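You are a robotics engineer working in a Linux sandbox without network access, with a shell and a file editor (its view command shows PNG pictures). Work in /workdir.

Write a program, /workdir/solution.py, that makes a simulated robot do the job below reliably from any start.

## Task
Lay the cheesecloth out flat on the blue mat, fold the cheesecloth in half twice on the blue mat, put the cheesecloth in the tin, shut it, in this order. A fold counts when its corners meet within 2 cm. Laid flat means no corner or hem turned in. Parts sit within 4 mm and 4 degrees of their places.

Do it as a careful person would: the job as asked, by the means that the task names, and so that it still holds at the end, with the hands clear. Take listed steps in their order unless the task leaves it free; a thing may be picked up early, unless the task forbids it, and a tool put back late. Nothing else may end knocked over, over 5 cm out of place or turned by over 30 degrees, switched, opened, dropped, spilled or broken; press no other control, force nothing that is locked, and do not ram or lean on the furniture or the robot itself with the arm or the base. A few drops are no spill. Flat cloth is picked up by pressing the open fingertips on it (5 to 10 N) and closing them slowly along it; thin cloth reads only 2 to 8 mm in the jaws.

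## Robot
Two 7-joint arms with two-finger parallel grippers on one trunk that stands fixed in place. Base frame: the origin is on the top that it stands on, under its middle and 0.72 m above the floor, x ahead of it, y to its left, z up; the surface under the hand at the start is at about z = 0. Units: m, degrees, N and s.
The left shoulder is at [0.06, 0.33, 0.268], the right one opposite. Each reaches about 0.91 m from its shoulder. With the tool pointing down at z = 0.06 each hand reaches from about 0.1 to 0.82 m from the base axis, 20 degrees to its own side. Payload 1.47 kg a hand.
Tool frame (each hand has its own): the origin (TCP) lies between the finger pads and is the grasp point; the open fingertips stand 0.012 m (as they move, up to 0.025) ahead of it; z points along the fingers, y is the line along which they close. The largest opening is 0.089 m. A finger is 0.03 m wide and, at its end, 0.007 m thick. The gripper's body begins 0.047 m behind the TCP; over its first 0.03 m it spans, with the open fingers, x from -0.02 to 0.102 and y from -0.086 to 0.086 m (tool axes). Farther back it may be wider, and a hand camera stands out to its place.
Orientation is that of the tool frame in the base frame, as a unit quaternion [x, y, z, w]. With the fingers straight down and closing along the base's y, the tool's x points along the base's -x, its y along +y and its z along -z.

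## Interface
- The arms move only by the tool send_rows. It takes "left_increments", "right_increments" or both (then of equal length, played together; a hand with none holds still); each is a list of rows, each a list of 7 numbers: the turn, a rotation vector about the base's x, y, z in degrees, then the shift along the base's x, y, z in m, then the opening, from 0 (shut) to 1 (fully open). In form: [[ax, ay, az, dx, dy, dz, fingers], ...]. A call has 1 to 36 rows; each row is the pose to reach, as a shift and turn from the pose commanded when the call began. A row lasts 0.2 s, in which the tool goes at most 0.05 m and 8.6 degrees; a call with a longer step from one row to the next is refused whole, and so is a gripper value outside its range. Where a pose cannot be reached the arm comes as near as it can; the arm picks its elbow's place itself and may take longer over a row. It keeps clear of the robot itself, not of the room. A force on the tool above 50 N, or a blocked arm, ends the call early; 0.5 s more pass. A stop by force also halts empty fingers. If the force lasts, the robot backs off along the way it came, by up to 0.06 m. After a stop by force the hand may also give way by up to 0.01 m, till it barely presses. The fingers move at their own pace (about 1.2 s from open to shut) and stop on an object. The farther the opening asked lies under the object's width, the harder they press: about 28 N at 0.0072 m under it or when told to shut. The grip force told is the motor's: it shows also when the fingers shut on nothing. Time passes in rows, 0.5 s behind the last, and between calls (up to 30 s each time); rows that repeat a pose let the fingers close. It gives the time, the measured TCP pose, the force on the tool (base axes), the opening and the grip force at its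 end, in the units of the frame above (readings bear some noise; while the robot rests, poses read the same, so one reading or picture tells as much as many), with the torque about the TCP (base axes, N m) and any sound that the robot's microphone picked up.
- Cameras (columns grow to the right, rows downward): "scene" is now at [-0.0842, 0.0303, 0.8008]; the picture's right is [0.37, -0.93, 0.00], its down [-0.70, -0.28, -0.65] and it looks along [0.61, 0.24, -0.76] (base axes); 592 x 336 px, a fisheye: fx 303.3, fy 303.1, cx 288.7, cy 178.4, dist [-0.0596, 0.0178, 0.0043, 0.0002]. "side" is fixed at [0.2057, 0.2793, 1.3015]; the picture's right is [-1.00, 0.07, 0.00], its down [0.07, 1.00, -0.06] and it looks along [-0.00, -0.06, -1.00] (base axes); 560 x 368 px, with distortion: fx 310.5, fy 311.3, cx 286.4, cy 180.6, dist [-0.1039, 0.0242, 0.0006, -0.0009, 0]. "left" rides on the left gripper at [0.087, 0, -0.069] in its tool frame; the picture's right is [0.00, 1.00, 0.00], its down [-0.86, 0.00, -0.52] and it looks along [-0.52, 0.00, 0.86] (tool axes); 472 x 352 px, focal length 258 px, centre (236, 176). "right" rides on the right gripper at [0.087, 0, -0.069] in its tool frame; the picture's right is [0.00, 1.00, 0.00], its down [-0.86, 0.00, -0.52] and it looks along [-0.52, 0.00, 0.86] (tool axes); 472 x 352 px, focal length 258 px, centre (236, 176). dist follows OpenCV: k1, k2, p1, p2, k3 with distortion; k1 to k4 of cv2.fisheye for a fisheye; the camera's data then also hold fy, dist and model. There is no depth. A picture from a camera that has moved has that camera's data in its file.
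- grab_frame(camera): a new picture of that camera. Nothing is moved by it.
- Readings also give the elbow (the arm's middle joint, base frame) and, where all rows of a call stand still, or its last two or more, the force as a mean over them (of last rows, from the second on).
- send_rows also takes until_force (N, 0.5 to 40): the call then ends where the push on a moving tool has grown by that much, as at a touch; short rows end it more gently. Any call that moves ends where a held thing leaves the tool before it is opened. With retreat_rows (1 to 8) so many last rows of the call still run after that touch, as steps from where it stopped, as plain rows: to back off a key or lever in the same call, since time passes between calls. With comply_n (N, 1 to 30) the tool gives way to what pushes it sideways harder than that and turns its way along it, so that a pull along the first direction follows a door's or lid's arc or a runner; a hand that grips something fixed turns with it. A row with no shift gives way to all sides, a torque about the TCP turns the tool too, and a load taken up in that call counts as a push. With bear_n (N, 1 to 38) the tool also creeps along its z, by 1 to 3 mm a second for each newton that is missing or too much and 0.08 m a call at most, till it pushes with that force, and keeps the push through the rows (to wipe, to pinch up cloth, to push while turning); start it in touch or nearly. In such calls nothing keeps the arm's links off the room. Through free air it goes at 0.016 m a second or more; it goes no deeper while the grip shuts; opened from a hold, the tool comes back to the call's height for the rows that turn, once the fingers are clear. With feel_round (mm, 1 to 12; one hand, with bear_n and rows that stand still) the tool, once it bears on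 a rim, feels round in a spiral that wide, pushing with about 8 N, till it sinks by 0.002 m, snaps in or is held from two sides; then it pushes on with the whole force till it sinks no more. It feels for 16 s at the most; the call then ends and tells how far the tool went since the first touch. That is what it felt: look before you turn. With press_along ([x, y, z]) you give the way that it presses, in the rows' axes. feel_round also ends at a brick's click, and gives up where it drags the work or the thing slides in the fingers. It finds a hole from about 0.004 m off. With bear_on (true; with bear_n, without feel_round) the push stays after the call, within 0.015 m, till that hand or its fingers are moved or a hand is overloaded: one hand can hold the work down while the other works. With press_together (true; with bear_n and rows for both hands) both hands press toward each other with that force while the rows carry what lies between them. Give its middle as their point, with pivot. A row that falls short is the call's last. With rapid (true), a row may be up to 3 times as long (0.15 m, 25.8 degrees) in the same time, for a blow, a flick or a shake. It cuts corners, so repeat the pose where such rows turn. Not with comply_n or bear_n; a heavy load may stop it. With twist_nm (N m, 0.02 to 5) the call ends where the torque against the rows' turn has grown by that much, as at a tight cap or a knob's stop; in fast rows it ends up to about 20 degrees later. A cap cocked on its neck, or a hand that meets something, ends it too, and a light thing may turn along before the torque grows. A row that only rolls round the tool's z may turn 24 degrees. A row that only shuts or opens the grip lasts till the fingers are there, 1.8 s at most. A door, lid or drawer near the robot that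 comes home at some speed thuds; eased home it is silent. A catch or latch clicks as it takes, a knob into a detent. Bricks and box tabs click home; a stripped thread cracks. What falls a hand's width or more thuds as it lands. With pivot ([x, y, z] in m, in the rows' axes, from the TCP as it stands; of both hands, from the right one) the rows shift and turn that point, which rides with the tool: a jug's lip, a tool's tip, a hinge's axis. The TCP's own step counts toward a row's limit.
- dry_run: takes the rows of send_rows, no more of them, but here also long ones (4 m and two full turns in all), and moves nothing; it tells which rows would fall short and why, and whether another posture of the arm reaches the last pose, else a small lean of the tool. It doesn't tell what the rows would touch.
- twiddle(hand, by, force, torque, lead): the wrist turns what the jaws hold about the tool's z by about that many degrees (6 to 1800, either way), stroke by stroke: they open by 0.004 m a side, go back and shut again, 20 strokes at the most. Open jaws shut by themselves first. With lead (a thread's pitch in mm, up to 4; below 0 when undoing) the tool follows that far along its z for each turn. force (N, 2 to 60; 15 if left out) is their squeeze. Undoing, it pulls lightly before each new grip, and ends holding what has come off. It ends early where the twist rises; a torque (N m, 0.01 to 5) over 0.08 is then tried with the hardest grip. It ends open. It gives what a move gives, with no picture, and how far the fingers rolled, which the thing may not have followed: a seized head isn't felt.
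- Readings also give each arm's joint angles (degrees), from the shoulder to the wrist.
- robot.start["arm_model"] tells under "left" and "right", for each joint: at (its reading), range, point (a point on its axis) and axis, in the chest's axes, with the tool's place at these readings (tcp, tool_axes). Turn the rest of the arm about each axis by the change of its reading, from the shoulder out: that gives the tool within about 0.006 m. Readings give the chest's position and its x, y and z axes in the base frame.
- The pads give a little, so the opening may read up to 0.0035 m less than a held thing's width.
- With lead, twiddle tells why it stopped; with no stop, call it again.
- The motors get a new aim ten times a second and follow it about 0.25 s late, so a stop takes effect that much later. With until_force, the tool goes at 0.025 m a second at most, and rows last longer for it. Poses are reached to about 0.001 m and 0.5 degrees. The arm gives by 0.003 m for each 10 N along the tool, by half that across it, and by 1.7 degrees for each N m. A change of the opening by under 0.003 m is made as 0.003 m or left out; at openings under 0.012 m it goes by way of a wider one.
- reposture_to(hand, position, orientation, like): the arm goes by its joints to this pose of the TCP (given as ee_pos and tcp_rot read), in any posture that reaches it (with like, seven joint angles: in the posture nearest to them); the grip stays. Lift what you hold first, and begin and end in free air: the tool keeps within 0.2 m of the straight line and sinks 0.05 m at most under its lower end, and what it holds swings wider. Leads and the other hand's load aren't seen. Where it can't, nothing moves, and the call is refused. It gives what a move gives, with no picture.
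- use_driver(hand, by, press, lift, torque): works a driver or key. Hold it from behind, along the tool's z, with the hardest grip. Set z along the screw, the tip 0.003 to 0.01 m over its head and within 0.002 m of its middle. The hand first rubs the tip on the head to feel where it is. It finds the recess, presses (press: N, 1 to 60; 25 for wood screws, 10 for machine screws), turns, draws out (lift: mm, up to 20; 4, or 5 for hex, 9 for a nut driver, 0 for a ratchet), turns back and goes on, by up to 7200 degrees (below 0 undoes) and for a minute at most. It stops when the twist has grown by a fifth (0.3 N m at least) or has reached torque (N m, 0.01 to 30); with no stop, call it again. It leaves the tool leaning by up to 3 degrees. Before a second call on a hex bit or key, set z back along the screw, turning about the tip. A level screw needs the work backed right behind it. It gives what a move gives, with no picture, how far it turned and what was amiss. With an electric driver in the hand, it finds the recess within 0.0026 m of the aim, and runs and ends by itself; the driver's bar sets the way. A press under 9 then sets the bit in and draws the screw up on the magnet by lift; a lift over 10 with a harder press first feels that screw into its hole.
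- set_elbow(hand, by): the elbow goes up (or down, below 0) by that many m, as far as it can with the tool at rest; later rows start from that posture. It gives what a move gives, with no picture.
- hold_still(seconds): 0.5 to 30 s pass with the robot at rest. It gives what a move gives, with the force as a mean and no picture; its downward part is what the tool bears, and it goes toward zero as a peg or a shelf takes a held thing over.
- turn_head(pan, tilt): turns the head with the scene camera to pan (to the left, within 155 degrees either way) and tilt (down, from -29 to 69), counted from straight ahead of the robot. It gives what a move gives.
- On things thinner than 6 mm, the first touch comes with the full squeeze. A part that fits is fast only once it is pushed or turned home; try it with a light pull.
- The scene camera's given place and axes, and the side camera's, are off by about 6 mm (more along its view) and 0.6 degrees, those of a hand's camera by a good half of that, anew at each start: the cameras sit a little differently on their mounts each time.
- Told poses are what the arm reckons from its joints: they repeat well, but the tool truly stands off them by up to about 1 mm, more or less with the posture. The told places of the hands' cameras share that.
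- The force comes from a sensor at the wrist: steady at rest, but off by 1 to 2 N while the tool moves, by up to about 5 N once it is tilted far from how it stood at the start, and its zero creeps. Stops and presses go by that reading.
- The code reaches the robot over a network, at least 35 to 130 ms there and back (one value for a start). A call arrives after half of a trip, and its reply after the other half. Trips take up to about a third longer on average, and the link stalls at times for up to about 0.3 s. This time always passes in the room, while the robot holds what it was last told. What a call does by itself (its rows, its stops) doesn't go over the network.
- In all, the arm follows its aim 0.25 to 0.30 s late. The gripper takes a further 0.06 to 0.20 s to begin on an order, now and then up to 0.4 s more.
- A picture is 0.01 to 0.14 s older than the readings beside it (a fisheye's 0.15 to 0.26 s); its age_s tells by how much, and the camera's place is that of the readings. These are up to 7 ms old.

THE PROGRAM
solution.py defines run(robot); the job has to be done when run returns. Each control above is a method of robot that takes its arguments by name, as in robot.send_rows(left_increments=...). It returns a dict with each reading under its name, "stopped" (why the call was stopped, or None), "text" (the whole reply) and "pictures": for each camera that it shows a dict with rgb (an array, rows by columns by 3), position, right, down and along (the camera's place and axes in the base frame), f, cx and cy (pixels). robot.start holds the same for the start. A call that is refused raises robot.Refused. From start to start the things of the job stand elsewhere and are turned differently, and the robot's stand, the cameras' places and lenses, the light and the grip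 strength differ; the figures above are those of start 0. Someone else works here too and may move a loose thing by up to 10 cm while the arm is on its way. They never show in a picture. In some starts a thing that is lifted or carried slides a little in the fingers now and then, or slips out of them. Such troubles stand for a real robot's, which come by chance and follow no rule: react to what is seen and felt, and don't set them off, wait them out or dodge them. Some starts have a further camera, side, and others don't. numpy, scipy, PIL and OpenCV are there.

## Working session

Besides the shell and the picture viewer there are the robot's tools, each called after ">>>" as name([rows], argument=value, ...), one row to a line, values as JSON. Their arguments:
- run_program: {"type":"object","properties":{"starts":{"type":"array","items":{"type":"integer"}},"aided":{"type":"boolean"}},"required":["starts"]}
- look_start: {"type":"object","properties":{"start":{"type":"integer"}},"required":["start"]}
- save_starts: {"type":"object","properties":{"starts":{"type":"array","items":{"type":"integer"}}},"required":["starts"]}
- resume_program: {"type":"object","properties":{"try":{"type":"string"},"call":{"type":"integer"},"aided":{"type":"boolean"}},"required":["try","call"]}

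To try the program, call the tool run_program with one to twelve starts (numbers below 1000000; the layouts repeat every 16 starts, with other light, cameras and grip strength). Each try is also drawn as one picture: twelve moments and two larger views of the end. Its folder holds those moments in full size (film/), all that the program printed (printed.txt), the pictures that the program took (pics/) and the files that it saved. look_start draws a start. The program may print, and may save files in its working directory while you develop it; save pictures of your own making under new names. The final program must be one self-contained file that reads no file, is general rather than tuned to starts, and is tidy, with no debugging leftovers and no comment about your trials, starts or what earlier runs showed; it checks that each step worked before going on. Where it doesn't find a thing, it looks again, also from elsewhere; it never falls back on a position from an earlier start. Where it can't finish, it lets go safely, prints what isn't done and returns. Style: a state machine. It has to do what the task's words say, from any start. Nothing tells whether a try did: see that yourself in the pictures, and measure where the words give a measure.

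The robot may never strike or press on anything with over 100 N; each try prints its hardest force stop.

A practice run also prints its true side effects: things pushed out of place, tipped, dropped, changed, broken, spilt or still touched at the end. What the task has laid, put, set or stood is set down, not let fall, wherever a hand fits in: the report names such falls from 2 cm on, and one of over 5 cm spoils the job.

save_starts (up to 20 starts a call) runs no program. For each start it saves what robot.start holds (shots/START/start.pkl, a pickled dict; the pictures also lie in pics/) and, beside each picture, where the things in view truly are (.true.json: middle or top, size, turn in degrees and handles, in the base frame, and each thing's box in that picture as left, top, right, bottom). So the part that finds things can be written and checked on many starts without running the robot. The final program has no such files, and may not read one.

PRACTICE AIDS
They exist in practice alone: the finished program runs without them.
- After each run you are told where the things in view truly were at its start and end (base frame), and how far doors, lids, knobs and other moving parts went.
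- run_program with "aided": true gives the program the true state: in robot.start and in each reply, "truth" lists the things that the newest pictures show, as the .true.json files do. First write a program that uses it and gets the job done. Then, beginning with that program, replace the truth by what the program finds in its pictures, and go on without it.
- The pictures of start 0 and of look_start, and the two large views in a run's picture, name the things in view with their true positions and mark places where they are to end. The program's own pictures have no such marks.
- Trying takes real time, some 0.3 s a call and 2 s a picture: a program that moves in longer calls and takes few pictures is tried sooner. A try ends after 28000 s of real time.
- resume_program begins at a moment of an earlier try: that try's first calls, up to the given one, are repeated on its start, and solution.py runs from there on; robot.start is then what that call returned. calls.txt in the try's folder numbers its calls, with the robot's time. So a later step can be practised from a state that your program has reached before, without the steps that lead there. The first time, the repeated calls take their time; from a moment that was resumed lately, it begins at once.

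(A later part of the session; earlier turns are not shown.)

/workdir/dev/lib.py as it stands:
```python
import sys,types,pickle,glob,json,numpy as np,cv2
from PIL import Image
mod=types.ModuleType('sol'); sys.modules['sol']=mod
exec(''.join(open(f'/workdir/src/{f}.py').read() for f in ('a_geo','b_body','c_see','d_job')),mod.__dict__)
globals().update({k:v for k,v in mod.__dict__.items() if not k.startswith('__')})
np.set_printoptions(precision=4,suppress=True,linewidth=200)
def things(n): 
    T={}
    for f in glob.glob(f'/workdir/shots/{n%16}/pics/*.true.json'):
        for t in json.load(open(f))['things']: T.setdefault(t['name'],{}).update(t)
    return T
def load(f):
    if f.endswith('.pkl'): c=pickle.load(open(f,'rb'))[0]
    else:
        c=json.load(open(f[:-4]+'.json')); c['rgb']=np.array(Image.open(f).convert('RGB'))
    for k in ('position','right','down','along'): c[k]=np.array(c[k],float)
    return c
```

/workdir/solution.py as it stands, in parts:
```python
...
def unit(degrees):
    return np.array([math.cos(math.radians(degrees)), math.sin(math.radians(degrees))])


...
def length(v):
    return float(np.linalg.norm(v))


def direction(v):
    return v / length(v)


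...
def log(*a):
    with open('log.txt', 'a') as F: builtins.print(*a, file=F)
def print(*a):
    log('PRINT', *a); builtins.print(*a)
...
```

View /tmp/a.png

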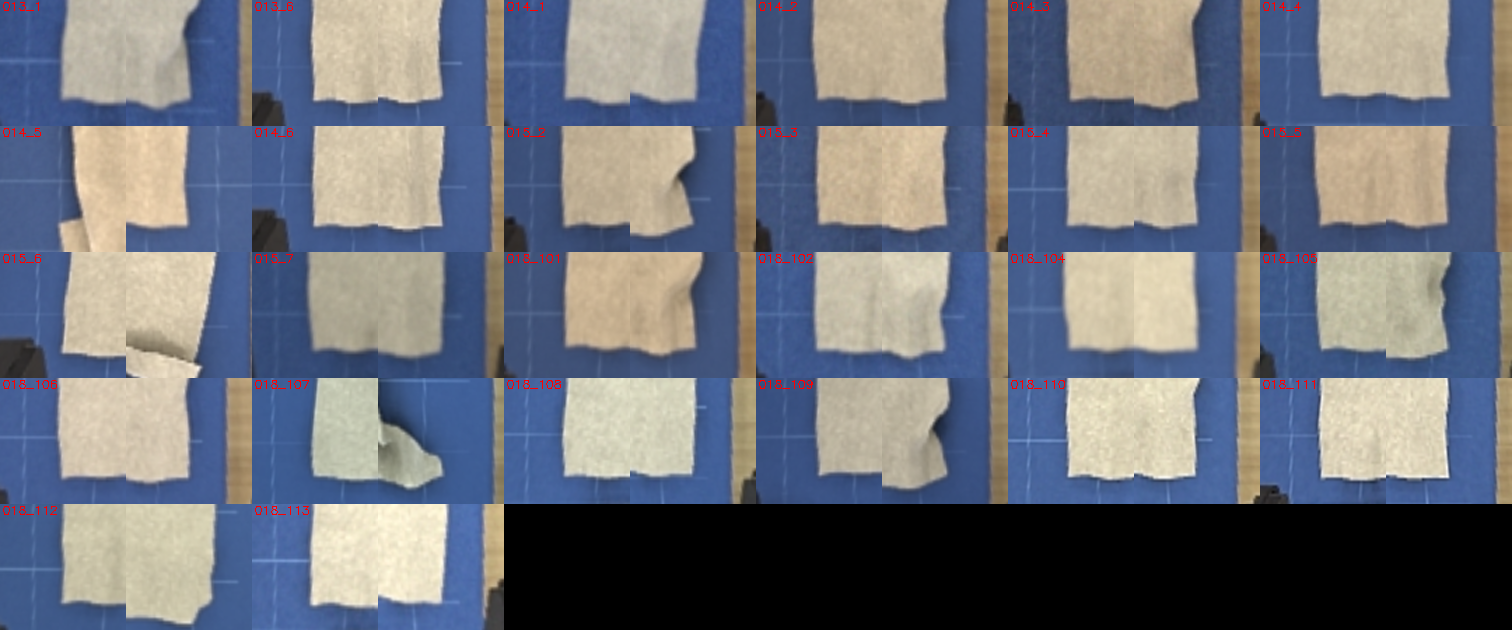

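```bash
cd /workdir; ls -l --time-style=full-iso runs/019_start113/{p001*,p023*,solution.py} | cut -c24-; cd dev; cat > t11.py <<'E'
from ov import *
import re
for d in sorted(glob.glob('../runs/01[4589]_*')):
    L=open(d+'/log.txt').read(); M=open(d+'/moves.txt').read().split('\n')
    for m in re.finditer(r'own (\[\[[^\n]*?\]\]) open [\d.]+ top [\d.]+\n[^\n]*\n[\d.]+ == fold_once \(stage 1; call (\d+)\).*?span ([\d.]+).*?assess own (\[\[.*?\]\])',L,re.S):
        c=np.array(eval(m[1])); e=np.array(eval(m[4])); k=[np.argmax(c[:,:2]@unit(a)) for a in (135,-135,-45,45)]
        l=[x for x in M[int(m[2]):] if 'move<pinch<fold_once' in x and 'hover' not in x][0]
        tp=[np.array([float(v) for v in t.split()]) for t in re.findall(r'\| [lr] \[([^\]]*)\]',l)]
        out=[]
        for t,(n,f) in zip(tp,((0,3),(1,2))):
            u=direction(c[k[n],:2]-c[k[f],:2]); out.append(f'from far {(t[:2]-c[k[f],:2])@u*1e3:.0f} side {length(c[k[n],:2]-c[k[f],:2])*1e3:.0f} zf {c[k[f],2]*1e3:.0f} top-bot {((e[k[f]]-e[k[n]])*1e3)[:2].round().astype(int)}')
        print(d[8:].ljust(13),m[3],' | '.join(out))
E
python3 t11.py
```

```text
t 501825 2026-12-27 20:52:55.674458538 +0000 runs/019_start113/p001_x_left.pkl
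t 501825 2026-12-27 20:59:56.005000644 +0000 runs/019_start113/p023_check_stowed_left.pkl
t  74613 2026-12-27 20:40:20.186292038 +0000 runs/019_start113/solution.py
014_start1    0.271 from far 145 side 292 zf 3 top-bot [14 -4] | from far 146 side 292 zf 11 top-bot [ 6 -4]
014_start2    0.268 from far 146 side 291 zf 7 top-bot [ 9 -3] | from far 146 side 291 zf 4 top-bot [ 5 -1]
014_start3    0.267 from far 147 side 292 zf 6 top-bot [ 3 -3] | from far 144 side 287 zf 12 top-bot [3 2]
014_start4    0.279 from far 147 side 295 zf 6 top-bot [ 6 -2] | from far 146 side 294 zf 4 top-bot [7 3]
014_start6    0.281 from far 147 side 294 zf 5 top-bot [ 2 -1] | from far 148 side 293 zf 4 top-bot [4 0]
015_start2    0.270 from far 148 side 295 zf 6 top-bot [ 4 -3] | from far 146 side 293 zf 13 top-bot [7 5]
015_start3    0.270 from far 147 side 292 zf 4 top-bot [ 7 -2] | from far 144 side 288 zf 12 top-bot [4 3]
015_start4    0.281 from far 145 side 291 zf 5 top-bot [ 3 -2] | from far 147 side 293 zf 4 top-bot [5 1]
015_start5    0.279 from far 147 side 293 zf 5 top-bot [ 2 -2] | from far 146 side 292 zf 4 top-bot [7 0]
015_start7    0.268 from far 145 side 292 zf 6 top-bot [ 3 -2] | from far 145 side 290 zf 4 top-bot [9 0]
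018_start101  0.281 from far 141 side 294 zf 5 top-bot [  7 -16] | from far 140 side 286 zf 4 top-bot [ -9 -29]
018_start102  0.283 from far 143 side 292 zf 4 top-bot [ 7 -3] | from far 141 side 288 zf 11 top-bot [7 1]
018_start104  0.280 from far 143 side 293 zf 4 top-bot [ 5 -2] | from far 141 side 290 zf 11 top-bot [3 0]
018_start105  0.279 from far 143 side 293 zf 10 top-bot [5 0] | from far 143 side 291 zf 4 top-bot [9 1]
018_start106  0.281 from far 144 side 293 zf 5 top-bot [ 2 -2] | from far 142 side 288 zf 11 top-bot [4 4]
018_start106  0.282 from far 144 side 290 zf 4 top-bot [8 3] | from far 145 side 291 zf 4 top-bot [6 8]
018_start108  0.269 from far 145 side 293 zf 4 top-bot [11 -2] | from far 144 side 292 zf 4 top-bot [7 0]
018_start109  0.280 from far 143 side 294 zf 6 top-bot [ 3 -1] | from far 142 side 291 zf 10 top-bot [5 0]
018_start110  0.280 from far 143 side 292 zf 6 top-bot [ 7 -3] | from far 143 side 290 zf 4 top-bot [ 6 -2]
018_start111  0.270 from far 146 side 293 zf 4 top-bot [ 5 -2] | from far 145 side 293 zf 4 top-bot [6 0]
018_start112  0.279 from far 145 side 294 zf 4 top-bot [ 7 -1] | from far 147 side 282 zf 4 top-bot [ 19 -14]
018_start113  0.267 from far 145 side 291 zf 1 top-bot [ 7 -5] | from far 143 side 291 zf 10 top-bot [0 2]
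```

```bash
cd /workdir; ls; ls src dev runs; cat build.sh; wc -l src/*; cat src/a_geo.py
```

```text
build.sh
dev
pics
runs
shots
solution.py
src
src_011
start0
dev:
base.py
brief.sh
draw.py
e1.py
e2.py
e3.py
e4.py
e5.py
e6.py
e7.py
kin.py
lib.py
mock.py
mont.py
ov.py
seq.py
t1.py
t10.py
t11.py
t2.py
t3.py
t4.py
t5.py
t6.py
t7.py
t8.py
t9.py
vis.py

runs:
002_start0
003_start0
003_start1
003_start2
003_start3
003_start4
003_start5
003_start6
003_start7
004_start1
005_start0
005_start16
005_start19
005_start3
005_start32
005_start35
005_start4
005_start48
005_start5
005_start51
005_start6
005_start7
006_start0
006_start3
006_start4
006_start5
006_start6
006_start7
007_start0
007_start16
007_start32
007_start48
007_start64
007_start80
008_start0
008_start1
008_start2
008_start3
008_start4
008_start6
009_start0
009_start1
009_start13
009_start2
009_start3
009_start4
010_start0
010_start1
010_start13
010_start2
010_start3
010_start4
011_start0
011_start1
011_start13
011_start2
011_start3
011_start4
012_start0
013_start1
013_start2
013_start3
013_start4
013_start5
013_start6
014_start1
014_start2
014_start3
014_start4
014_start5
014_start6
015_start2
015_start3
015_start4
015_start5
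015_start6
015_start7
018_start101
018_start102
018_start104
018_start105
018_start106
018_start107
018_start108
018_start109
018_start110
018_start111
018_start112
018_start113
019_start113

src:
a_geo.py
b_body.py
c_see.py
d_job.py
x1.py
x2.py
x3.py
x4.py
x5.py
x6.py
z_dev.py
z_resume.py
cat src/a_geo.py src/b_body.py src/c_see.py src/d_job.py src/z_dev.py src/$1.py > solution.py
  154 src/a_geo.py
  197 src/b_body.py
  416 src/c_see.py
  593 src/d_job.py
   67 src/x1.py
  110 src/x2.py
   95 src/x3.py
    6 src/x4.py
   47 src/x5.py
   30 src/x6.py
   71 src/z_dev.py
   18 src/z_resume.py
 1804 total
"""Lays a cheesecloth flat on the mat, folds it twice, puts it in the tin and shuts the tin."""
import math
from dataclasses import dataclass, replace

import cv2
import numpy as np
from scipy import ndimage, optimize
from scipy.spatial.transform import Rotation

HANDS = ('left', 'right')
OTHER = {'left': 'right', 'right': 'left'}
SHOULDER = {'left': np.array([0.06, 0.33]), 'right': np.array([0.06, -0.33])}
JAW = 0.0887                                # widest opening
TIPS = 0.025                                # from the TCP to the shut fingertips
EYE = np.array([0.087, 0.0, -0.069])        # the hand camera in the tool frame
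MOUNT_PLAY = np.array([0.003, 0.003, 0.004, 0.006, 0.006, 0.006])     # how far off its mount may be, m and rad
HAND_BALLS = np.array([[0, -0.035, -0.06, 0.033], [0, 0.035, -0.06, 0.033], [0, 0, -0.11, 0.045], [0.075, 0, -0.08, 0.033],
                       [0.045, 0, -0.12, 0.025], [0, 0, -0.17, 0.043], [0, 0, -0.24, 0.048]])      # x, y, z, radius
UP = np.array([0.0, 0.0, 1.0])
FINGERS_DOWN = Rotation.from_quat([0, 1, 0, 0])

MAT_TOP = 0.003
CLOTH_SIDE = 0.298
TIN_SIDE, TIN_RIM = 0.216, 0.05
LID_SIDE, LID_TOP, LID_SHUT = 0.224, 0.019, 0.056       # its top on the table and on the tin


class Setback(Exception):
    """A step did not go as planned; the job looks again and goes on from what it sees."""


# ---------------------------------------------------------------- geometry

def unit(degrees):
    return np.array([math.cos(math.radians(degrees)), math.sin(math.radians(degrees))])


def heading(v):
    return math.degrees(math.atan2(v[1], v[0]))


def wrap(degrees, period=360):
    return (degrees + period / 2) % period - period / 2


def length(v):
    return float(np.linalg.norm(v))


def direction(v):
    return v / length(v)


def cross(a, b):
    return a[..., 0] * b[..., 1] - a[..., 1] * b[..., 0]


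def azimuth(hand, point):
    return heading(np.asarray(point)[:2] - SHOULDER[hand])


def relief(hand, point, way=None):
    """The lean that eases the arm: fingertips inward at a point near the shoulder, outward at a far one.
    With way, the lean keeps to that line."""
    outward = unit(azimuth(hand, point))
    if way is not None:
        outward = way * math.copysign(1, way @ outward)
    return outward if length(np.asarray(point)[:2] - SHOULDER[hand]) > 0.45 else -outward


def wrist_yaw(hand, point, yaw):
    """The same yaw, counted within the range that the wrist has at that point."""
    middle = azimuth(hand, point) - 180
    return middle + wrap(yaw - middle)


class Pose:
    """A tool pose. The jaws close along yaw + 90 and the camera stands toward yaw + 180.
    lean is a level vector that says where the fingertips point; its length is in degrees."""

    def __init__(self, pos, yaw, lean=(0, 0)):
        self.pos, self.yaw, self.lean = np.array(pos, float), float(yaw), np.array(lean, float)
        self.rot = Rotation.from_rotvec([self.lean[1], -self.lean[0], 0], degrees=True) \
            * Rotation.from_euler('z', self.yaw, degrees=True) * FINGERS_DOWN

    @classmethod
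    def placing(cls, tool_point, place, yaw, lean=(0, 0)):
        """The pose that brings a point of the tool to a place."""
        pose = cls(place, yaw, lean)
        return pose.moved(-pose.rot.apply(tool_point))

    @classmethod
    def tips_at(cls, place, yaw, lean=(0, 0)):
        return cls.placing([0, 0, TIPS], place, yaw, lean)

    @property
    def tips(self):
        return self.pos + self.rot.apply([0, 0, TIPS])

    def moved(self, shift):
        return Pose(self.pos + shift, self.yaw, self.lean)

    def toward(self, other, share):
        return Pose(self.pos + (other.pos - self.pos) * share, self.yaw + (other.yaw - self.yaw) * share,
                    self.lean + (other.lean - self.lean) * share)

    def angle_to(self, other):
        return math.degrees((other.rot * self.rot.inv()).magnitude())

    def room_to(self, other):
        """The space between two hands at these poses."""
        mine, theirs = (pose.pos + pose.rot.apply(HAND_BALLS[:, :3]) for pose in (self, other))
        return (np.linalg.norm(mine[:, None] - theirs, axis=2) - HAND_BALLS[:, 3:] - HAND_BALLS[:, 3]).min()


class ArmModel:
    """Foresees the joint angles and the elbow's place, which the robot picks by itself."""

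    def __init__(self, hand, model, chest):
        self.hand, self.zero = hand, np.radians(model['at'])
        self.points, self.tcp = np.array(model['point']) + chest, np.array(model['tcp']) + chest
        self.axes = np.array([direction(np.array(axis)) for axis in model['axis']])
        self.tool = np.array(model['tool_axes']).T

    def forward(self, joints):
        """The TCP, the tool's axes, and a point on and the axis of each joint."""
        turn, shift, points, axes = np.eye(3), np.zeros(3), [], []
        for point, axis, angle in zip(self.points, self.axes, joints - self.zero):
            points.append(turn @ point + shift)
            axes.append(turn @ axis)
            step = cv2.Rodrigues(axis * angle)[0]
            turn, shift = turn @ step, shift + turn @ (point - step @ point)
        return turn @ self.tcp + shift, turn @ self.tool, np.array(points), np.array(axes)

    def solve(self, joints, pose, steps, movable=1.0):
        """The joints (degrees) that reach the pose with the least change, the elbow, and what error is left."""
        joints, goal = np.radians(joints), pose.rot.as_matrix()
        for _ in range(steps):
            tcp, tool, points, axes = self.forward(joints)
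            error = np.r_[pose.pos - tcp, 0.3 * cv2.Rodrigues(goal @ tool.T)[0].ravel()]
            if length(error) < 5e-4:
                break
            jacobian = np.vstack([np.cross(axes, tcp - points).T, 0.3 * axes.T]) * movable
            change = jacobian.T @ np.linalg.solve(jacobian @ jacobian.T + 1e-5 * np.eye(6), error)
            joints = joints + change / max(1, length(change) / 0.6)
        return np.degrees(joints), points[3], length(error)

    def upright(self, pose):
        """The posture for a pose that has the elbow straight above the line from shoulder to wrist."""
        side = -1 if self.hand == 'left' else 1
        bearing = azimuth(self.hand, pose.pos - pose.rot.apply([0, 0, 0.25]))
        guess = [side * bearing, 0, 0, 120, 0, 60, -side * (pose.yaw - bearing + 180)]
        return self.solve(guess, pose, 14, np.array([1, 1, 0, 1, 1, 1, 1]))
```

```bash
cd /workdir; cat src/b_body.py
```

```text
# ---------------------------------------------------------------- the arms

class Body:
    """Moves the arms. It keeps them from stretching fully, winding up, or backing an elbow into the room."""
    ROW = 0.2

    def __init__(self, robot):
        self.robot, self.now = robot, dict(robot.start)
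        chest = np.array(robot.start['chest position'])
        self.model = {h: ArmModel(h, robot.start['arm_model'][h], chest) for h in HANDS}
        self.grip = {h: min(1.0, self.gap(h) / JAW) for h in HANDS}
        self.elbow_limit = -0.05

    def gap(self, hand):
        return self.now[hand + '_finger_gap']

    def joints(self, hand):
        return self.now[hand + '_joint angles']

    def pose(self, hand):
        pos, rot = np.array(self.now[hand + '_ee_pos']), Rotation.from_quat(self.now[hand + '_tcp_rot'])
        z = rot.apply([0, 0, 1])
        lean = unit(heading(z)) * math.degrees(math.atan2(length(z[:2]), -z[2]))
        yaw = heading((Rotation.from_rotvec([-lean[1], lean[0], 0], degrees=True) * rot).apply([-1, 0, 0]))
        wound = azimuth(hand, pos) - 180 + self.joints(hand)[6] * (1 if hand == 'left' else -1)
        return Pose(pos, wound + wrap(yaw - wound), lean)

    def call(self, control, **arguments):
        try:
            reply = getattr(self.robot, control)(**arguments)
        except self.robot.Refused as refusal:
            raise Setback(f'{control} was refused: {refusal}') from None
        self.now.update(reply)
        return reply

    def picture(self, camera):
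        return self.call('grab_frame', camera=camera)['pictures'][camera]

    def sound(self, posture, spare=0.0):
        """Whether a posture keeps within the limits; spare (0 to 1) asks for room beyond them."""
        joints, elbow, error = posture
        return (error < 0.004 and 20 + 30 * spare < joints[3] < 178 - 8 * spare and abs(joints[6]) < 174 - 4 * spare
                and elbow[0] > max(self.elbow_limit + 0.04, -0.04) * spare + self.elbow_limit * (1 - spare))

    def easy(self, hand, pose, spare=1.0):
        return (pose.pos + pose.rot.apply(EYE))[0] > self.elbow_limit and self.sound(self.model[hand].upright(pose), spare)

    def eased(self, hand, place, yaw, way=None, lean=(0, 0), spare=1.0):
        """The fingertips at a place, the tool leaning no more than the arm needs: along way, or else radially."""
        for more in range(0, 50, 5):
            pose = Pose.tips_at(place, yaw, lean + more * relief(hand, place, way))
            if self.easy(hand, pose, spare):
                return pose
        raise Setback(f'the {hand} hand does not reach {np.round(place, 2)}')

    def route(self, goals, speed, turn):
        """Rows for each hand through its poses; the hands pass their poses together."""
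        goals = {h: g if isinstance(g, list) else [g] for h, g in goals.items()}
        last, rows = {h: self.pose(h) for h in goals}, {h: [] for h in goals}
        for i in range(max(map(len, goals.values()))):
            ahead = {h: g[min(i, len(g) - 1)] for h, g in goals.items()}
            seconds = max(max(length(ahead[h].pos - last[h].pos) / speed,
                              math.hypot(ahead[h].yaw - last[h].yaw, length(ahead[h].lean - last[h].lean)) / turn)
                          for h in goals)
            count = max(1, math.ceil(seconds / self.ROW - 0.01))
            for h in goals:
                rows[h] += [last[h].toward(ahead[h], k / count) for k in range(1, count + 1)]
            last = ahead
        return rows

    def passable(self, hand, rows):
        joints = self.joints(hand)
        for pose in rows:
            posture = self.model[hand].solve(joints, pose, 4)
            joints = posture[0]
            if not self.sound(posture):
                return False
        return True

    def apart(self, rows):
        """Whether the hands keep clear of each other."""
        here = {hand: self.pose(hand) for hand in HANDS}
        count = len(next(iter(rows.values())))
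        least = min(0.025, here['left'].room_to(here['right']) - 0.002)
        return all(left.room_to(right) > least for left, right in zip(*(rows.get(h, [here[h]] * count) for h in HANDS)))

    def relieved(self, hand, rows):
        """The same path of the fingertips, the tool leaning by as much more as the arm needs to pass."""
        rise = np.minimum(1, 3 * np.arange(1, len(rows) + 1) / len(rows))
        for more in range(0, 35, 5):
            for shares in (np.minimum(rise, np.r_[rise[-2::-1], 0]), rise):
                leaning = [Pose.tips_at(pose.tips, pose.yaw, pose.lean + more * share * relief(hand, pose.tips))
                           for pose, share in zip(rows, shares)]
                if self.passable(hand, leaning):
                    return leaning
        return rows

    def play(self, rows, grips=None, **options):
        """Sends the rows, in as many calls as it takes. grips gives each hand's opening, one for all rows or one each."""
        count = len(next(iter(rows.values())))
        grips = {h: np.broadcast_to((grips or {}).get(h, self.grip[h]), count) for h in rows}
        done = 0
        while done < count:
            starts = {h: self.pose(h) for h in rows}
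            end = min(count, done + 36)
            end = next((i for i in range(done + 1, end) if any(abs(rows[h][i].yaw - starts[h].yaw) > 150 for h in rows)), end)
            increments = {h + '_increments': [[*(pose.rot * starts[h].rot.inv()).as_rotvec(degrees=True).tolist(),
                                               *(pose.pos - starts[h].pos).tolist(), float(grip)]
                                              for pose, grip in zip(rows[h][done:end], grips[h][done:end])] for h in rows}
            self.grip.update({h: float(grips[h][end - 1]) for h in rows})
            reply = self.call('send_rows', **increments, **options)
            if reply['stopped']:
                break
            done = end
        return reply

    def move(self, goals, speed=0.22, turn=38, grips=None, wait=0, may_lean=False, **options):
        """Moves the hands along straight lines. With a stop asked for in options, tells whether that stop came."""
        rows = self.route(goals, speed, turn)
        if may_lean:
            rows = self.route({h: self.relieved(h, poses) for h, poses in rows.items()}, min(0.24, 1.5 * speed), turn)
        for hand, poses in rows.items():
            if not self.passable(hand, poses):
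                raise Setback(f'the {hand} arm cannot go straight to {poses[-1].pos.round(2)}')
            poses += poses[-1:] * wait
        if not self.apart(rows):
            raise Setback('the hands would come too near each other')
        stopped = self.play(rows, grips, **options)['stopped']
        if stopped and not options:
            raise Setback(stopped)
        for hand, poses in rows.items():
            if not options and length(poses[-1].pos - self.pose(hand).pos) > 0.015:
                raise Setback(f'the {hand} hand fell short of {poses[-1].pos.round(2)}')
        return bool(stopped)

    def direct(self, hand, poses):
        """Whether the hand had best go through the poses in straight lines, rather than take a new posture."""
        here, rows = self.pose(hand), self.route({hand: poses}, 0.22, 38)
        return (length(poses[0].pos - here.pos) < 0.35 and abs(poses[0].yaw - here.yaw) < 65 and abs(self.joints(hand)[2]) < 25
                and self.passable(hand, rows[hand]) and self.apart(rows))

    def reposture(self, hand, pose):
        posture = self.model[hand].upright(pose)
        if not self.sound(posture):
            raise Setback(f'the {hand} hand does not reach {pose.pos.round(2)}')
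        self.call('reposture_to', hand=hand, position=pose.pos.tolist(), orientation=pose.rot.as_quat().tolist(),
                  like=posture[0].tolist())

    def go(self, hand, pose):
        """Takes an empty hand to a pose, from free air to free air, and opens it."""
        if self.direct(hand, [pose]):
            self.move({hand: pose}, grips={hand: 1.0})
            return
        self.reposture(hand, pose)
        if self.grip[hand] < 0.95:
            self.set_grips({hand: 1.0})

    def hover(self, poses, opening, height=0.05):
        """Brings empty hands to that height over their poses."""
        for hand, pose in poses.items():
            if not self.direct(hand, [pose.moved(height * UP), pose]):
                self.reposture(hand, self.eased(hand, pose.tips + (height + 0.04) * UP, pose.yaw))
        self.move({h: pose.moved(height * UP) for h, pose in poses.items()}, grips=dict.fromkeys(poses, opening))

    def withdraw(self, hands):
        """Lifts open hands clear, and away from their own arm's foot where they are close to it."""
        goals = {}
        for hand in hands:
            here = self.pose(hand)
            away = np.r_[unit(azimuth(hand, here.tips)), 0] * max(0, 0.16 - length(here.tips[:2] - SHOULDER[hand]))
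            goals[hand] = [here.moved(0.035 * UP + 0.3 * away), self.eased(hand, here.tips + 0.09 * UP + away, here.yaw)]
        self.move(goals, may_lean=True)

    def park(self, hand):
        pose = Pose.tips_at([0.38, 0.56, 0.2], -150) if hand == 'left' else Pose.tips_at([0.40, -0.42, 0.2], -180)
        if length(pose.pos - self.pose(hand).pos) > 0.02:
            self.go(hand, pose)

    def set_grips(self, grips):
        self.call('send_rows', **{h + '_increments': [[0] * 6 + [grip]] for h, grip in grips.items()})
        self.grip.update(grips)

    def view_pose(self, hand, point, height, yaws=None):
        """An easy pose from which the hand's camera, that high up, has the point in the part of its picture above the fingers."""
        here, options = self.pose(hand), []
        for yaw in yaws if yaws is not None else [here.yaw, *range(-360, 0, 45)]:
            yaw = wrist_yaw(hand, point, yaw)
            for lean in (15, 0, 30, -15):
                eye = np.r_[point[:2] - unit(yaw) * height * math.tan(math.radians(22 - lean)), height]
                pose = Pose.placing(EYE, eye, yaw, -unit(yaw) * lean)
                options.append((abs(yaw - here.yaw) + 3 * abs(lean - 12) + 200 * length(pose.pos - here.pos), pose))
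        for _, pose in sorted(options, key=lambda option: option[0]):
            if self.easy(hand, pose):
                return pose
        raise Setback(f'the {hand} camera cannot be brought over {np.round(point, 2)}')
```

```bash
cd /workdir; cat src/c_see.py
```

```text
# ---------------------------------------------------------------- seeing

CLOTH_BLUE, METAL_BLUE = 0.2, 0.36          # how much bluer than the wood they are


def project(camera, points):
    """Where points of the base frame fall in the picture of a hand's camera."""
    offset = np.asarray(points, float) - camera['position']
    depth = np.maximum(offset @ camera['along'], 1e-6)
    return np.stack([camera['cx'] - 0.5 + camera['f'] * (offset @ camera['right']) / depth,
                     camera['cy'] - 0.5 + camera['f'] * (offset @ camera['down']) / depth], -1)


def on_level(camera, pixels, level):
    """Where the rays through pixels meet a level."""
    rays = np.c_[(pixels + 0.5 - [camera['cx'], camera['cy']]) / camera['f'], np.ones(len(pixels))] \
        @ np.array([camera['right'], camera['down'], camera['along']])
    eye = np.asarray(camera['position'])
    return eye[:2] + rays[:, :2] * ((level - eye[2]) / rays[:, 2])[:, None]


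def remounted(camera, error):
    """The camera's data, corrected by a shift and a turn in its own axes."""
    axes = np.array([camera['right'], camera['down'], camera['along']]).T
    right, down, along = (axes @ Rotation.from_rotvec(error[3:]).as_matrix()).T
    return {**camera, 'position': camera['position'] + axes @ error[:3], 'right': right, 'down': down, 'along': along}


def blueness(rgb):
    """A measure of hue that shade does not change: least on wood, more on cloth and metal, most on the mat."""
    logs = np.log(cv2.GaussianBlur(rgb.astype(np.float32), (0, 0), 0.7) + 4)
    return logs[..., 2] - 0.5 * (logs[..., 0] + logs[..., 1])


def disc(radius):
    return cv2.getStructuringElement(cv2.MORPH_ELLIPSE, (2 * radius + 1, 2 * radius + 1))


def opened(mask, radius):
    return cv2.morphologyEx(mask.astype(np.uint8), cv2.MORPH_OPEN, disc(radius)) > 0


def grown(mask, radius):
    return cv2.dilate(mask.astype(np.uint8), disc(radius)) > 0


def largest(mask):
    labels, count = ndimage.label(mask)
    return labels == 1 + np.bincount(labels.ravel())[1:].argmax() if count else mask


def unhidden(camera):
    """The pixels that show neither the hand's own fingers nor the feet of the arms and the head."""
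    value = camera['rgb'].max(2)
    free = np.zeros(value.shape, np.uint8)
    free[2:-2, 2:-2] = 1
    dark = value < 0.42 * np.percentile(value, 75)
    dark[:205] = False
    labels, _ = ndimage.label(opened(dark, 2))
    free[grown(np.isin(labels, np.setdiff1d(labels[-12:], [0])), 4)] = 0
    ring = np.array([unit(a) for a in range(0, 360, 20)])
    posts = [(SHOULDER[h], radius, top) for h in HANDS for radius, top in ((0.066, 0.012), (0.05, 0.2))]
    for middle, radius, top in posts + [(np.array([-0.01, 0.0]), 0.075, 0.12)]:
        points = np.array([[*(middle + radius * d), z] for d in ring for z in (0, top)])
        points = points[(points - camera['position']) @ camera['along'] > 0.02]
        if len(points) > 2:
            cv2.fillConvexPoly(free, cv2.convexHull(project(camera, points).round().astype(np.int32)), 0)
    return free


class TopView:
    """A picture redrawn as from straight above on one level, in cells of 1 mm: rows run along x, columns along y.
    Its blueness is counted from that of the wood."""
    CELL = 0.001

    def __init__(self, camera, wood, level, low, high, edge_x=np.inf):
        self.origin = np.array(low, float)
        self.x, self.y = np.meshgrid(*(np.arange(a, b, self.CELL) for a, b in zip(low, high)), indexing='ij')
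        self.pixels = project(camera, np.stack([self.x, self.y, np.full_like(self.x, level)], -1)).astype(np.float32)
        eye = camera['position']
        on_table = eye[0] + (self.x - eye[0]) * eye[2] / (eye[2] - level) < edge_x
        self.seen = (self.warp(unhidden(camera).astype(np.float32)) > 0.99) & on_table
        blue = blueness(camera['rgb']) - wood
        glaring_cloth = (camera['rgb'][..., 0] > 244) & (blue < min(METAL_BLUE, -wood) - 0.03)
        self.blue = self.warp(np.where(glaring_cloth, np.minimum(blue, CLOTH_BLUE), blue))

    def warp(self, image):
        return cv2.remap(image, self.pixels[..., 0], self.pixels[..., 1], cv2.INTER_LINEAR)

    def place(self, cells):
        return self.origin + np.asarray(cells, float)[..., ::-1] * self.CELL

    def cell(self, places):
        return ((np.asarray(places) - self.origin) / self.CELL)[..., ::-1]

    def sample(self, image, places):
        cells = self.cell(places)
        return ndimage.map_coordinates(image.astype(np.float32), [cells[..., 1], cells[..., 0]], order=1)

    def outline(self, mask):
        """The edge of a mask as points 1 mm apart, anticlockwise."""
        contours = cv2.findContours(mask.astype(np.uint8), cv2.RETR_EXTERNAL, cv2.CHAIN_APPROX_NONE)[0]
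        points = ndimage.gaussian_filter1d(self.place(max(contours, key=len)[:, 0]), 1.2, axis=0, mode='wrap')
        if cross(points, np.roll(points, -1, 0)).sum() < 0:
            points = points[::-1]
        points = np.vstack([points, points[:1]])
        along = np.r_[0, np.cumsum(np.linalg.norm(np.diff(points, axis=0), axis=1))]
        steps = np.arange(0, along[-1], self.CELL)
        return np.stack([np.interp(steps, along, points[:, k]) for k in (0, 1)], 1)


@dataclass
class Box:
    """A rectangle seen from above; its length runs along its yaw."""
    middle: np.ndarray
    yaw: float
    length: float
    width: float
    top: float = 0.0


def blobs(view, mask):
    """The smallest box round each part of a mask."""
    for contour in cv2.findContours(mask.astype(np.uint8), cv2.RETR_EXTERNAL, cv2.CHAIN_APPROX_SIMPLE)[0]:
        a, b, c, _ = view.place(cv2.boxPoints(cv2.minAreaRect(contour)))
        short, long = sorted((b - a, c - b), key=length)
        yield Box((a + c) / 2, heading(long), length(long), length(short))


def fit_line(points):
    middle = points.mean(0)
    way = np.linalg.svd(points - middle, full_matrices=False)[2][0]
    return middle, way if way @ (points[-1] - points[0]) > 0 else -way


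def meet(a, b):
    return a[0] + a[1] * cross(b[0] - a[0], b[1]) / cross(a[1], b[1])


@dataclass
class Corner:
    """A corner of the cloth's outline. Its hems run from the tip; the second lies anticlockwise of the first."""
    tip: np.ndarray
    hems: tuple
    runs: tuple = (0.0, 0.0)        # how far each hem stays straight
    score: float = 0.0              # near 1 for a true corner that lies flat, less for the end of a fold

    @property
    def angle(self):
        return math.degrees(math.atan2(cross(*self.hems), self.hems[0] @ self.hems[1]))

    @property
    def out(self):
        return -direction(self.hems[0] + self.hems[1])


def straight_run(points):
    """How many of the points lie on a line from the first on."""
    count = 10
    while count < len(points):
        middle, way = fit_line(points[:count + 2])
        if np.abs(cross(points[:count + 2] - middle, way)).max() > 0.0012 + 0.00002 * count:
            break
        count += 2 + count // 20
    return count


class Cloth:
    """The cloth in one view: its outline and the corners of that."""

    def __init__(self, view, mask):
        self.view, self.mask, self.edge = view, mask, view.outline(mask)
        self.area = mask.sum() * view.CELL ** 2
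        self.middle = np.array([view.x[mask].mean(), view.y[mask].mean()])
        self.in_sight = view.sample(ndimage.distance_transform_edt(view.seen) * view.CELL, self.edge) > 0.005
        self.corners = sorted(self.find_corners(), key=lambda corner: -corner.score)

    @classmethod
    def find(cls, view, bluest=0.45):
        """The largest patch of the cloth's hue; bluest is where it ends against a bluer ground."""
        core = largest(opened((view.blue > 0.13) & (view.blue < 0.255) & view.seen, 4))
        if core.sum() < 2500:
            return None
        labels, _ = ndimage.label(opened((view.blue > 0.10) & (view.blue < bluest) & view.seen, 2) & grown(core, 12))
        return cls(view, ndimage.binary_fill_holes(labels == np.bincount(labels[core]).argmax()))

    def box(self):
        return max(blobs(self.view, self.mask), key=lambda box: box.length)

    def rim(self, place, out):
        """Where the outline ends, going out along the line through a place."""
        ahead = self.edge[np.abs(cross(self.edge - place, out)) < 0.015]
        if not len(ahead):
            raise Setback('the cloth is not where it was')
        return place + out * ((ahead - place) @ out).max()

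    def tip_toward(self, way):
        return self.edge[np.argmax(self.edge @ way)]

    def find_corners(self):
        edge, count = self.edge, len(self.edge)
        before, after = edge - np.roll(edge, 9, 0), np.roll(edge, -9, 0) - edge
        bend = np.degrees(np.arctan2(cross(before, after), (before * after).sum(1)))
        for i in np.flatnonzero((bend > 38) & (bend == ndimage.maximum_filter1d(bend, 19, mode='wrap')) & self.in_sight):
            sides = [edge[(i + sign * np.arange(4, min(420, count // 2))) % count] for sign in (1, -1)]
            runs = [straight_run(side) for side in sides]
            lines = [fit_line(side[:min(run, 36)]) for side, run in zip(sides, runs)]
            corner = Corner(edge[i], (lines[0][1], lines[1][1]), tuple((run + 4) * 0.001 for run in runs))
            if 25 < corner.angle < 140:
                corner.tip = meet(*lines)
                blunt = np.linalg.norm(edge - corner.tip, axis=1).min()
                corner.score = min(1, min(corner.runs) / 0.035) \
                    * math.exp(-((corner.angle - 90) / 18) ** 2 - (max(0, blunt - 0.0025) / 0.002) ** 2)
                yield corner

    def corner_toward(self, way, reach=0.025):
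        """The best corner at the cloth's far end in a direction; where there is none, one made up at that end."""
        end = self.tip_toward(way)
        there = [c for c in self.corners if (end - c.tip) @ way < reach and c.score > 0.08]
        return there[0] if there else Corner(end, (unit(heading(way) + 135), unit(heading(way) - 135)))


def mat_rim(camera):
    """The pixels, to a fraction, at which the mat borders on the table, and the blueness of that wood."""
    blue, free = blueness(camera['rgb']), unhidden(camera) > 0
    core = largest(opened((blue > 0.28) & free, 2))
    around = grown(core, 10) & ~grown(core, 6) & free
    if core.sum() < 4000 or not around.any():
        return np.zeros((0, 2)), 0.0
    wood = float(np.median(blue[around & (blue < np.percentile(blue[around], 15) + 0.09)]))
    mat = ndimage.binary_fill_holes((blue > (wood + np.median(blue[core])) / 2) & grown(core, 3))
    bare = (np.abs(blue - wood) < 0.1) & free
    rim = mat & grown(~mat, 1) & ~grown(opened(~(bare | grown(mat, 4)), 1) | ~free, 6)
    contrast = cv2.GaussianBlur(camera['rgb'][..., 2].astype(np.float32) - camera['rgb'][..., 0], (0, 0), 1.0)
    sides = [cv2.blur(contrast * m, (17, 17))[rim] / cv2.blur(m.astype(np.float32), (17, 17))[rim].clip(1e-3)
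             for m in (~grown(~mat, 3), bare & ~grown(mat, 3))]
    slope = np.stack(np.gradient(contrast)[::-1], -1)[rim]
    steps = ((sides[0] + sides[1]) / 2 - contrast[rim]) / (slope ** 2).sum(1).clip(1.0)
    return np.argwhere(rim)[:, ::-1] + slope * steps[:, None], wood


def fit_mat(sightings, low, high):
    """From the mat's rim as one camera saw it from several sides: the mat's extent and the error of that camera's mount."""
    def misses(x):
        found = [x[4:] / MOUNT_PLAY]
        for camera, pixels in sightings:
            true = remounted(camera, x[4:])
            gaps = []
            for side in range(4):
                facing = (true['position'][side % 2] - x[side]) * (1 if side > 1 else -1) > 0
                gaps.append(on_level(true, pixels[::3], 0.0 if facing else MAT_TOP)[:, side % 2] - x[side])
            found.append(np.take_along_axis(np.array(gaps), np.abs(gaps).argmin(0)[None], 0)[0] / 0.002)
        return np.concatenate(found)

    x = optimize.least_squares(misses, np.r_[low, high, np.zeros(6)], loss='cauchy', f_scale=2, x_scale=0.003).x
    return x[:2], x[2:4], x[4:]


def fit_metal(view, guess):
    """Fits a square to the outline of a metal thing against the wood; None unless most of its sides show."""
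    square = guess
    for reach in (0.02, 0.007):
        offsets, points, sides = np.arange(reach, -reach, -0.0005), [], []
        for side in range(4):
            out, along = unit(square.yaw + 90 * side), unit(square.yaw + 90 * side + 90)
            for share in np.linspace(-0.42, 0.42, 25):
                line = square.middle + along * square.length * share + out * (square.length / 2 + offsets[:, None])
                blue, seen = view.sample(view.blue, line), view.sample(view.seen, line) > 0.99
                steps = np.flatnonzero((blue[:-1] < 0.15) & (blue[1:] >= 0.15))
                steps = [i for i in steps if i >= 6 and seen[i - 6:i + 6].all() and blue[i - 6] < 0.08]
                if steps:
                    points.append(line[min(steps, key=lambda i: abs(offsets[i]))])
                    sides.append(side)
        if (np.bincount(sides, minlength=4) >= 6).sum() < 3:
            return None
        points, sides = np.array(points), np.array(sides)

        def misses(x):
            angles = np.radians(x[2] + 90 * sides)
            return ((points - x[:2]) * np.c_[np.cos(angles), np.sin(angles)]).sum(1) - x[3] / 2

        fit = optimize.least_squares(misses, [*square.middle, square.yaw, square.length], loss='cauchy', f_scale=0.001,
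                                     x_scale=[1, 1, 500, 1])
        square = Box(fit.x[:2], fit.x[2], fit.x[3], fit.x[3])
    return square if (np.abs(fit.fun) < 0.002).sum() > 40 else None


class Scene:
    """Finds the things of the job with the hands' cameras."""

    def __init__(self, body):
        self.body = body
        self.mount = {hand: np.zeros(6) for hand in HANDS}
        self.wood = {}
        self.mat_low = self.mat_high = self.edge_x = None

    def camera(self, hand):
        return remounted(self.body.picture(hand), self.mount[hand])

    def look(self, hand, point, height, yaws=None):
        self.body.go(hand, self.body.view_pose(hand, np.asarray(point, float), height, yaws))
        return self.camera(hand)

    def find_mat(self):
        for point in ((0.32, 0.15), (0.35, 0.28), (0.35, -0.05), (0.22, 0.12)):
            camera = self.look('right', point, 0.45, [-180, -135])
            rim, wood = mat_rim(camera)
            if len(rim) > 100:
                low, high = np.percentile(on_level(camera, rim, MAT_TOP), [1, 99], axis=0)
                if (high - low).min() > CLOTH_SIDE:
                    self.mat_low, self.mat_high = low, high
                    return camera, rim, wood
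        raise Setback('the mat is not in sight')

    def calibrate(self, hand, first=None):
        """Looks at the mat from several sides, which tells how the camera truly sits on its hand."""
        self.mount[hand] = np.zeros(6)
        if first is None:
            camera = self.look(hand, (self.mat_low + self.mat_high) / 2 + [0.06, 0], 0.42, [-180])
            first = camera, *mat_rim(camera)
        sightings, self.wood[hand] = [first[:2]], first[2]
        corner = np.array([self.mat_high[0], self.mat_low[1]])
        for offset, yaw in (((-0.04, 0.03), -100), ((-0.02, 0.11), -180), ((-0.04, 0.03), -260)):
            camera = self.look(hand, corner + offset, 0.21, [yaw])
            sightings.append((camera, mat_rim(camera)[0]))
        if min(len(rim) for _, rim in sightings) < 60:
            raise Setback('the rim of the mat is not in sight')
        low, high, error = fit_mat(sightings, self.mat_low, self.mat_high)
        if np.abs(error / MOUNT_PLAY).max() > 5:
            raise Setback('the pictures of the mat do not agree')
        self.mount[hand] = error
        return low, high

    def find_table_edge(self, camera):
        view = TopView(camera, self.wood['right'], 0.0, [self.mat_high[0] + 0.008, self.mat_low[1]], self.mat_high + [0.1, 0])
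        wooden = ((np.abs(view.blue) < 0.1) & view.seen).sum(1) > 0.5 * view.seen.sum(1)
        self.edge_x = view.x[np.argmin(np.r_[wooden[:-1], False]), 0]

    def view(self, hand, camera, level, low, high):
        return TopView(camera, self.wood[hand], level, low, high, self.edge_x - 0.002)

    def cloth(self, hand, camera, level=MAT_TOP + 0.001):
        """The cloth, if it shows on the mat or to the right of it."""
        return Cloth.find(self.view(hand, camera, level, (0.0, -0.5), (self.edge_x, self.mat_high[1] + 0.03)))

    def cloth_in_tin(self, camera, tin):
        return Cloth.find(self.view('left', camera, 0.014, tin.middle - 0.25, tin.middle + 0.25), 0.26)

    def shelf_view(self, camera, level):
        """The table to the left of the mat."""
        return self.view('left', camera, level, (-0.25, self.mat_high[1] - 0.2), (self.edge_x, self.mat_high[1] + 0.55))

    def search(self, name, points, spot):
        """Looks over the points in turn till spot finds a thing, then measures it from straight above."""
        for point in points:
            for _ in range(3):
                try:
                    camera = self.look('left', point, 0.38, [-90, -135, -180, -45, -225])
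                except Setback:
                    break
                rough, exact = spot(camera)
                if rough is None:
                    break
                if exact is not None and length(exact.middle - point) < 0.04:
                    return exact
                point = (exact or rough).middle
        raise Setback(f'the {name} is not in sight')

    def spot_tin(self, camera):
        view = self.shelf_view(camera, TIN_RIM)
        metal = ndimage.binary_fill_holes((view.blue > 0.15) & view.seen)
        bars = [bar.middle for bar in self.bars(view)]
        boxes = [box for box in blobs(view, opened(metal & ~grown(view.blue > 0.55, 3), 6))
                 if 0.1 < box.width and box.length < 0.26 and all(length(bar - box.middle) > 0.1 for bar in bars)]
        if not boxes:
            return None, None
        rough = max(boxes, key=lambda box: box.width)
        return rough, self.measure_tin(view, rough)

    @staticmethod
    def measure_tin(view, rough):
        tin = fit_metal(view, Box(rough.middle, wrap(rough.yaw, 90), TIN_SIDE, TIN_SIDE))
        return tin if tin and abs(tin.length - TIN_SIDE) < 0.007 else None

    @staticmethod
    def bars(view):
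        """Blue patches as small as the lid's handle."""
        return [box for box in blobs(view, opened((view.blue > 0.6) & view.seen, 2))
                if 0.06 < box.length < 0.11 and 0.008 < box.width < 0.04]

    def spot_lid(self, camera):
        """The lid, with its yaw along its handle; its height follows from how large it looks."""
        bars = self.bars(self.shelf_view(camera, LID_TOP + 0.012))
        if not bars:
            return None, None
        for level in (LID_TOP, LID_SHUT):
            bar = (self.bars(self.shelf_view(camera, level + 0.012)) or bars)[0]
            lid = fit_metal(self.shelf_view(camera, level), Box(bar.middle, bar.yaw, LID_SIDE, LID_SIDE))
            if lid:
                eye, scale = camera['position'], (LID_SIDE + 0.001) / lid.length
                top = eye[2] + (level - eye[2]) * scale
                if abs(top - level) < 0.02:
                    return bar, Box(eye[:2] + (lid.middle - eye[:2]) * scale, lid.yaw, LID_SIDE, LID_SIDE, top)
        return bars[0], None

    def beside_mat(self, *offsets):
        return [np.array([self.mat_high[0], self.mat_high[1]]) + offset for offset in offsets]

    def find_tin(self, last=None):
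        points = self.beside_mat((-0.12, 0.15), (-0.15, 0.3), (-0.3, 0.22))
        return self.search('tin', ([last.middle] if last else []) + points, self.spot_tin)

    def find_lid(self, last=None):
        points = self.beside_mat((-0.42, 0.22), (-0.3, 0.32), (-0.12, 0.15), (-0.1, 0.32), (-0.15, -0.05))
        return self.search('lid', ([last.middle] if last else []) + points, self.spot_lid)
```

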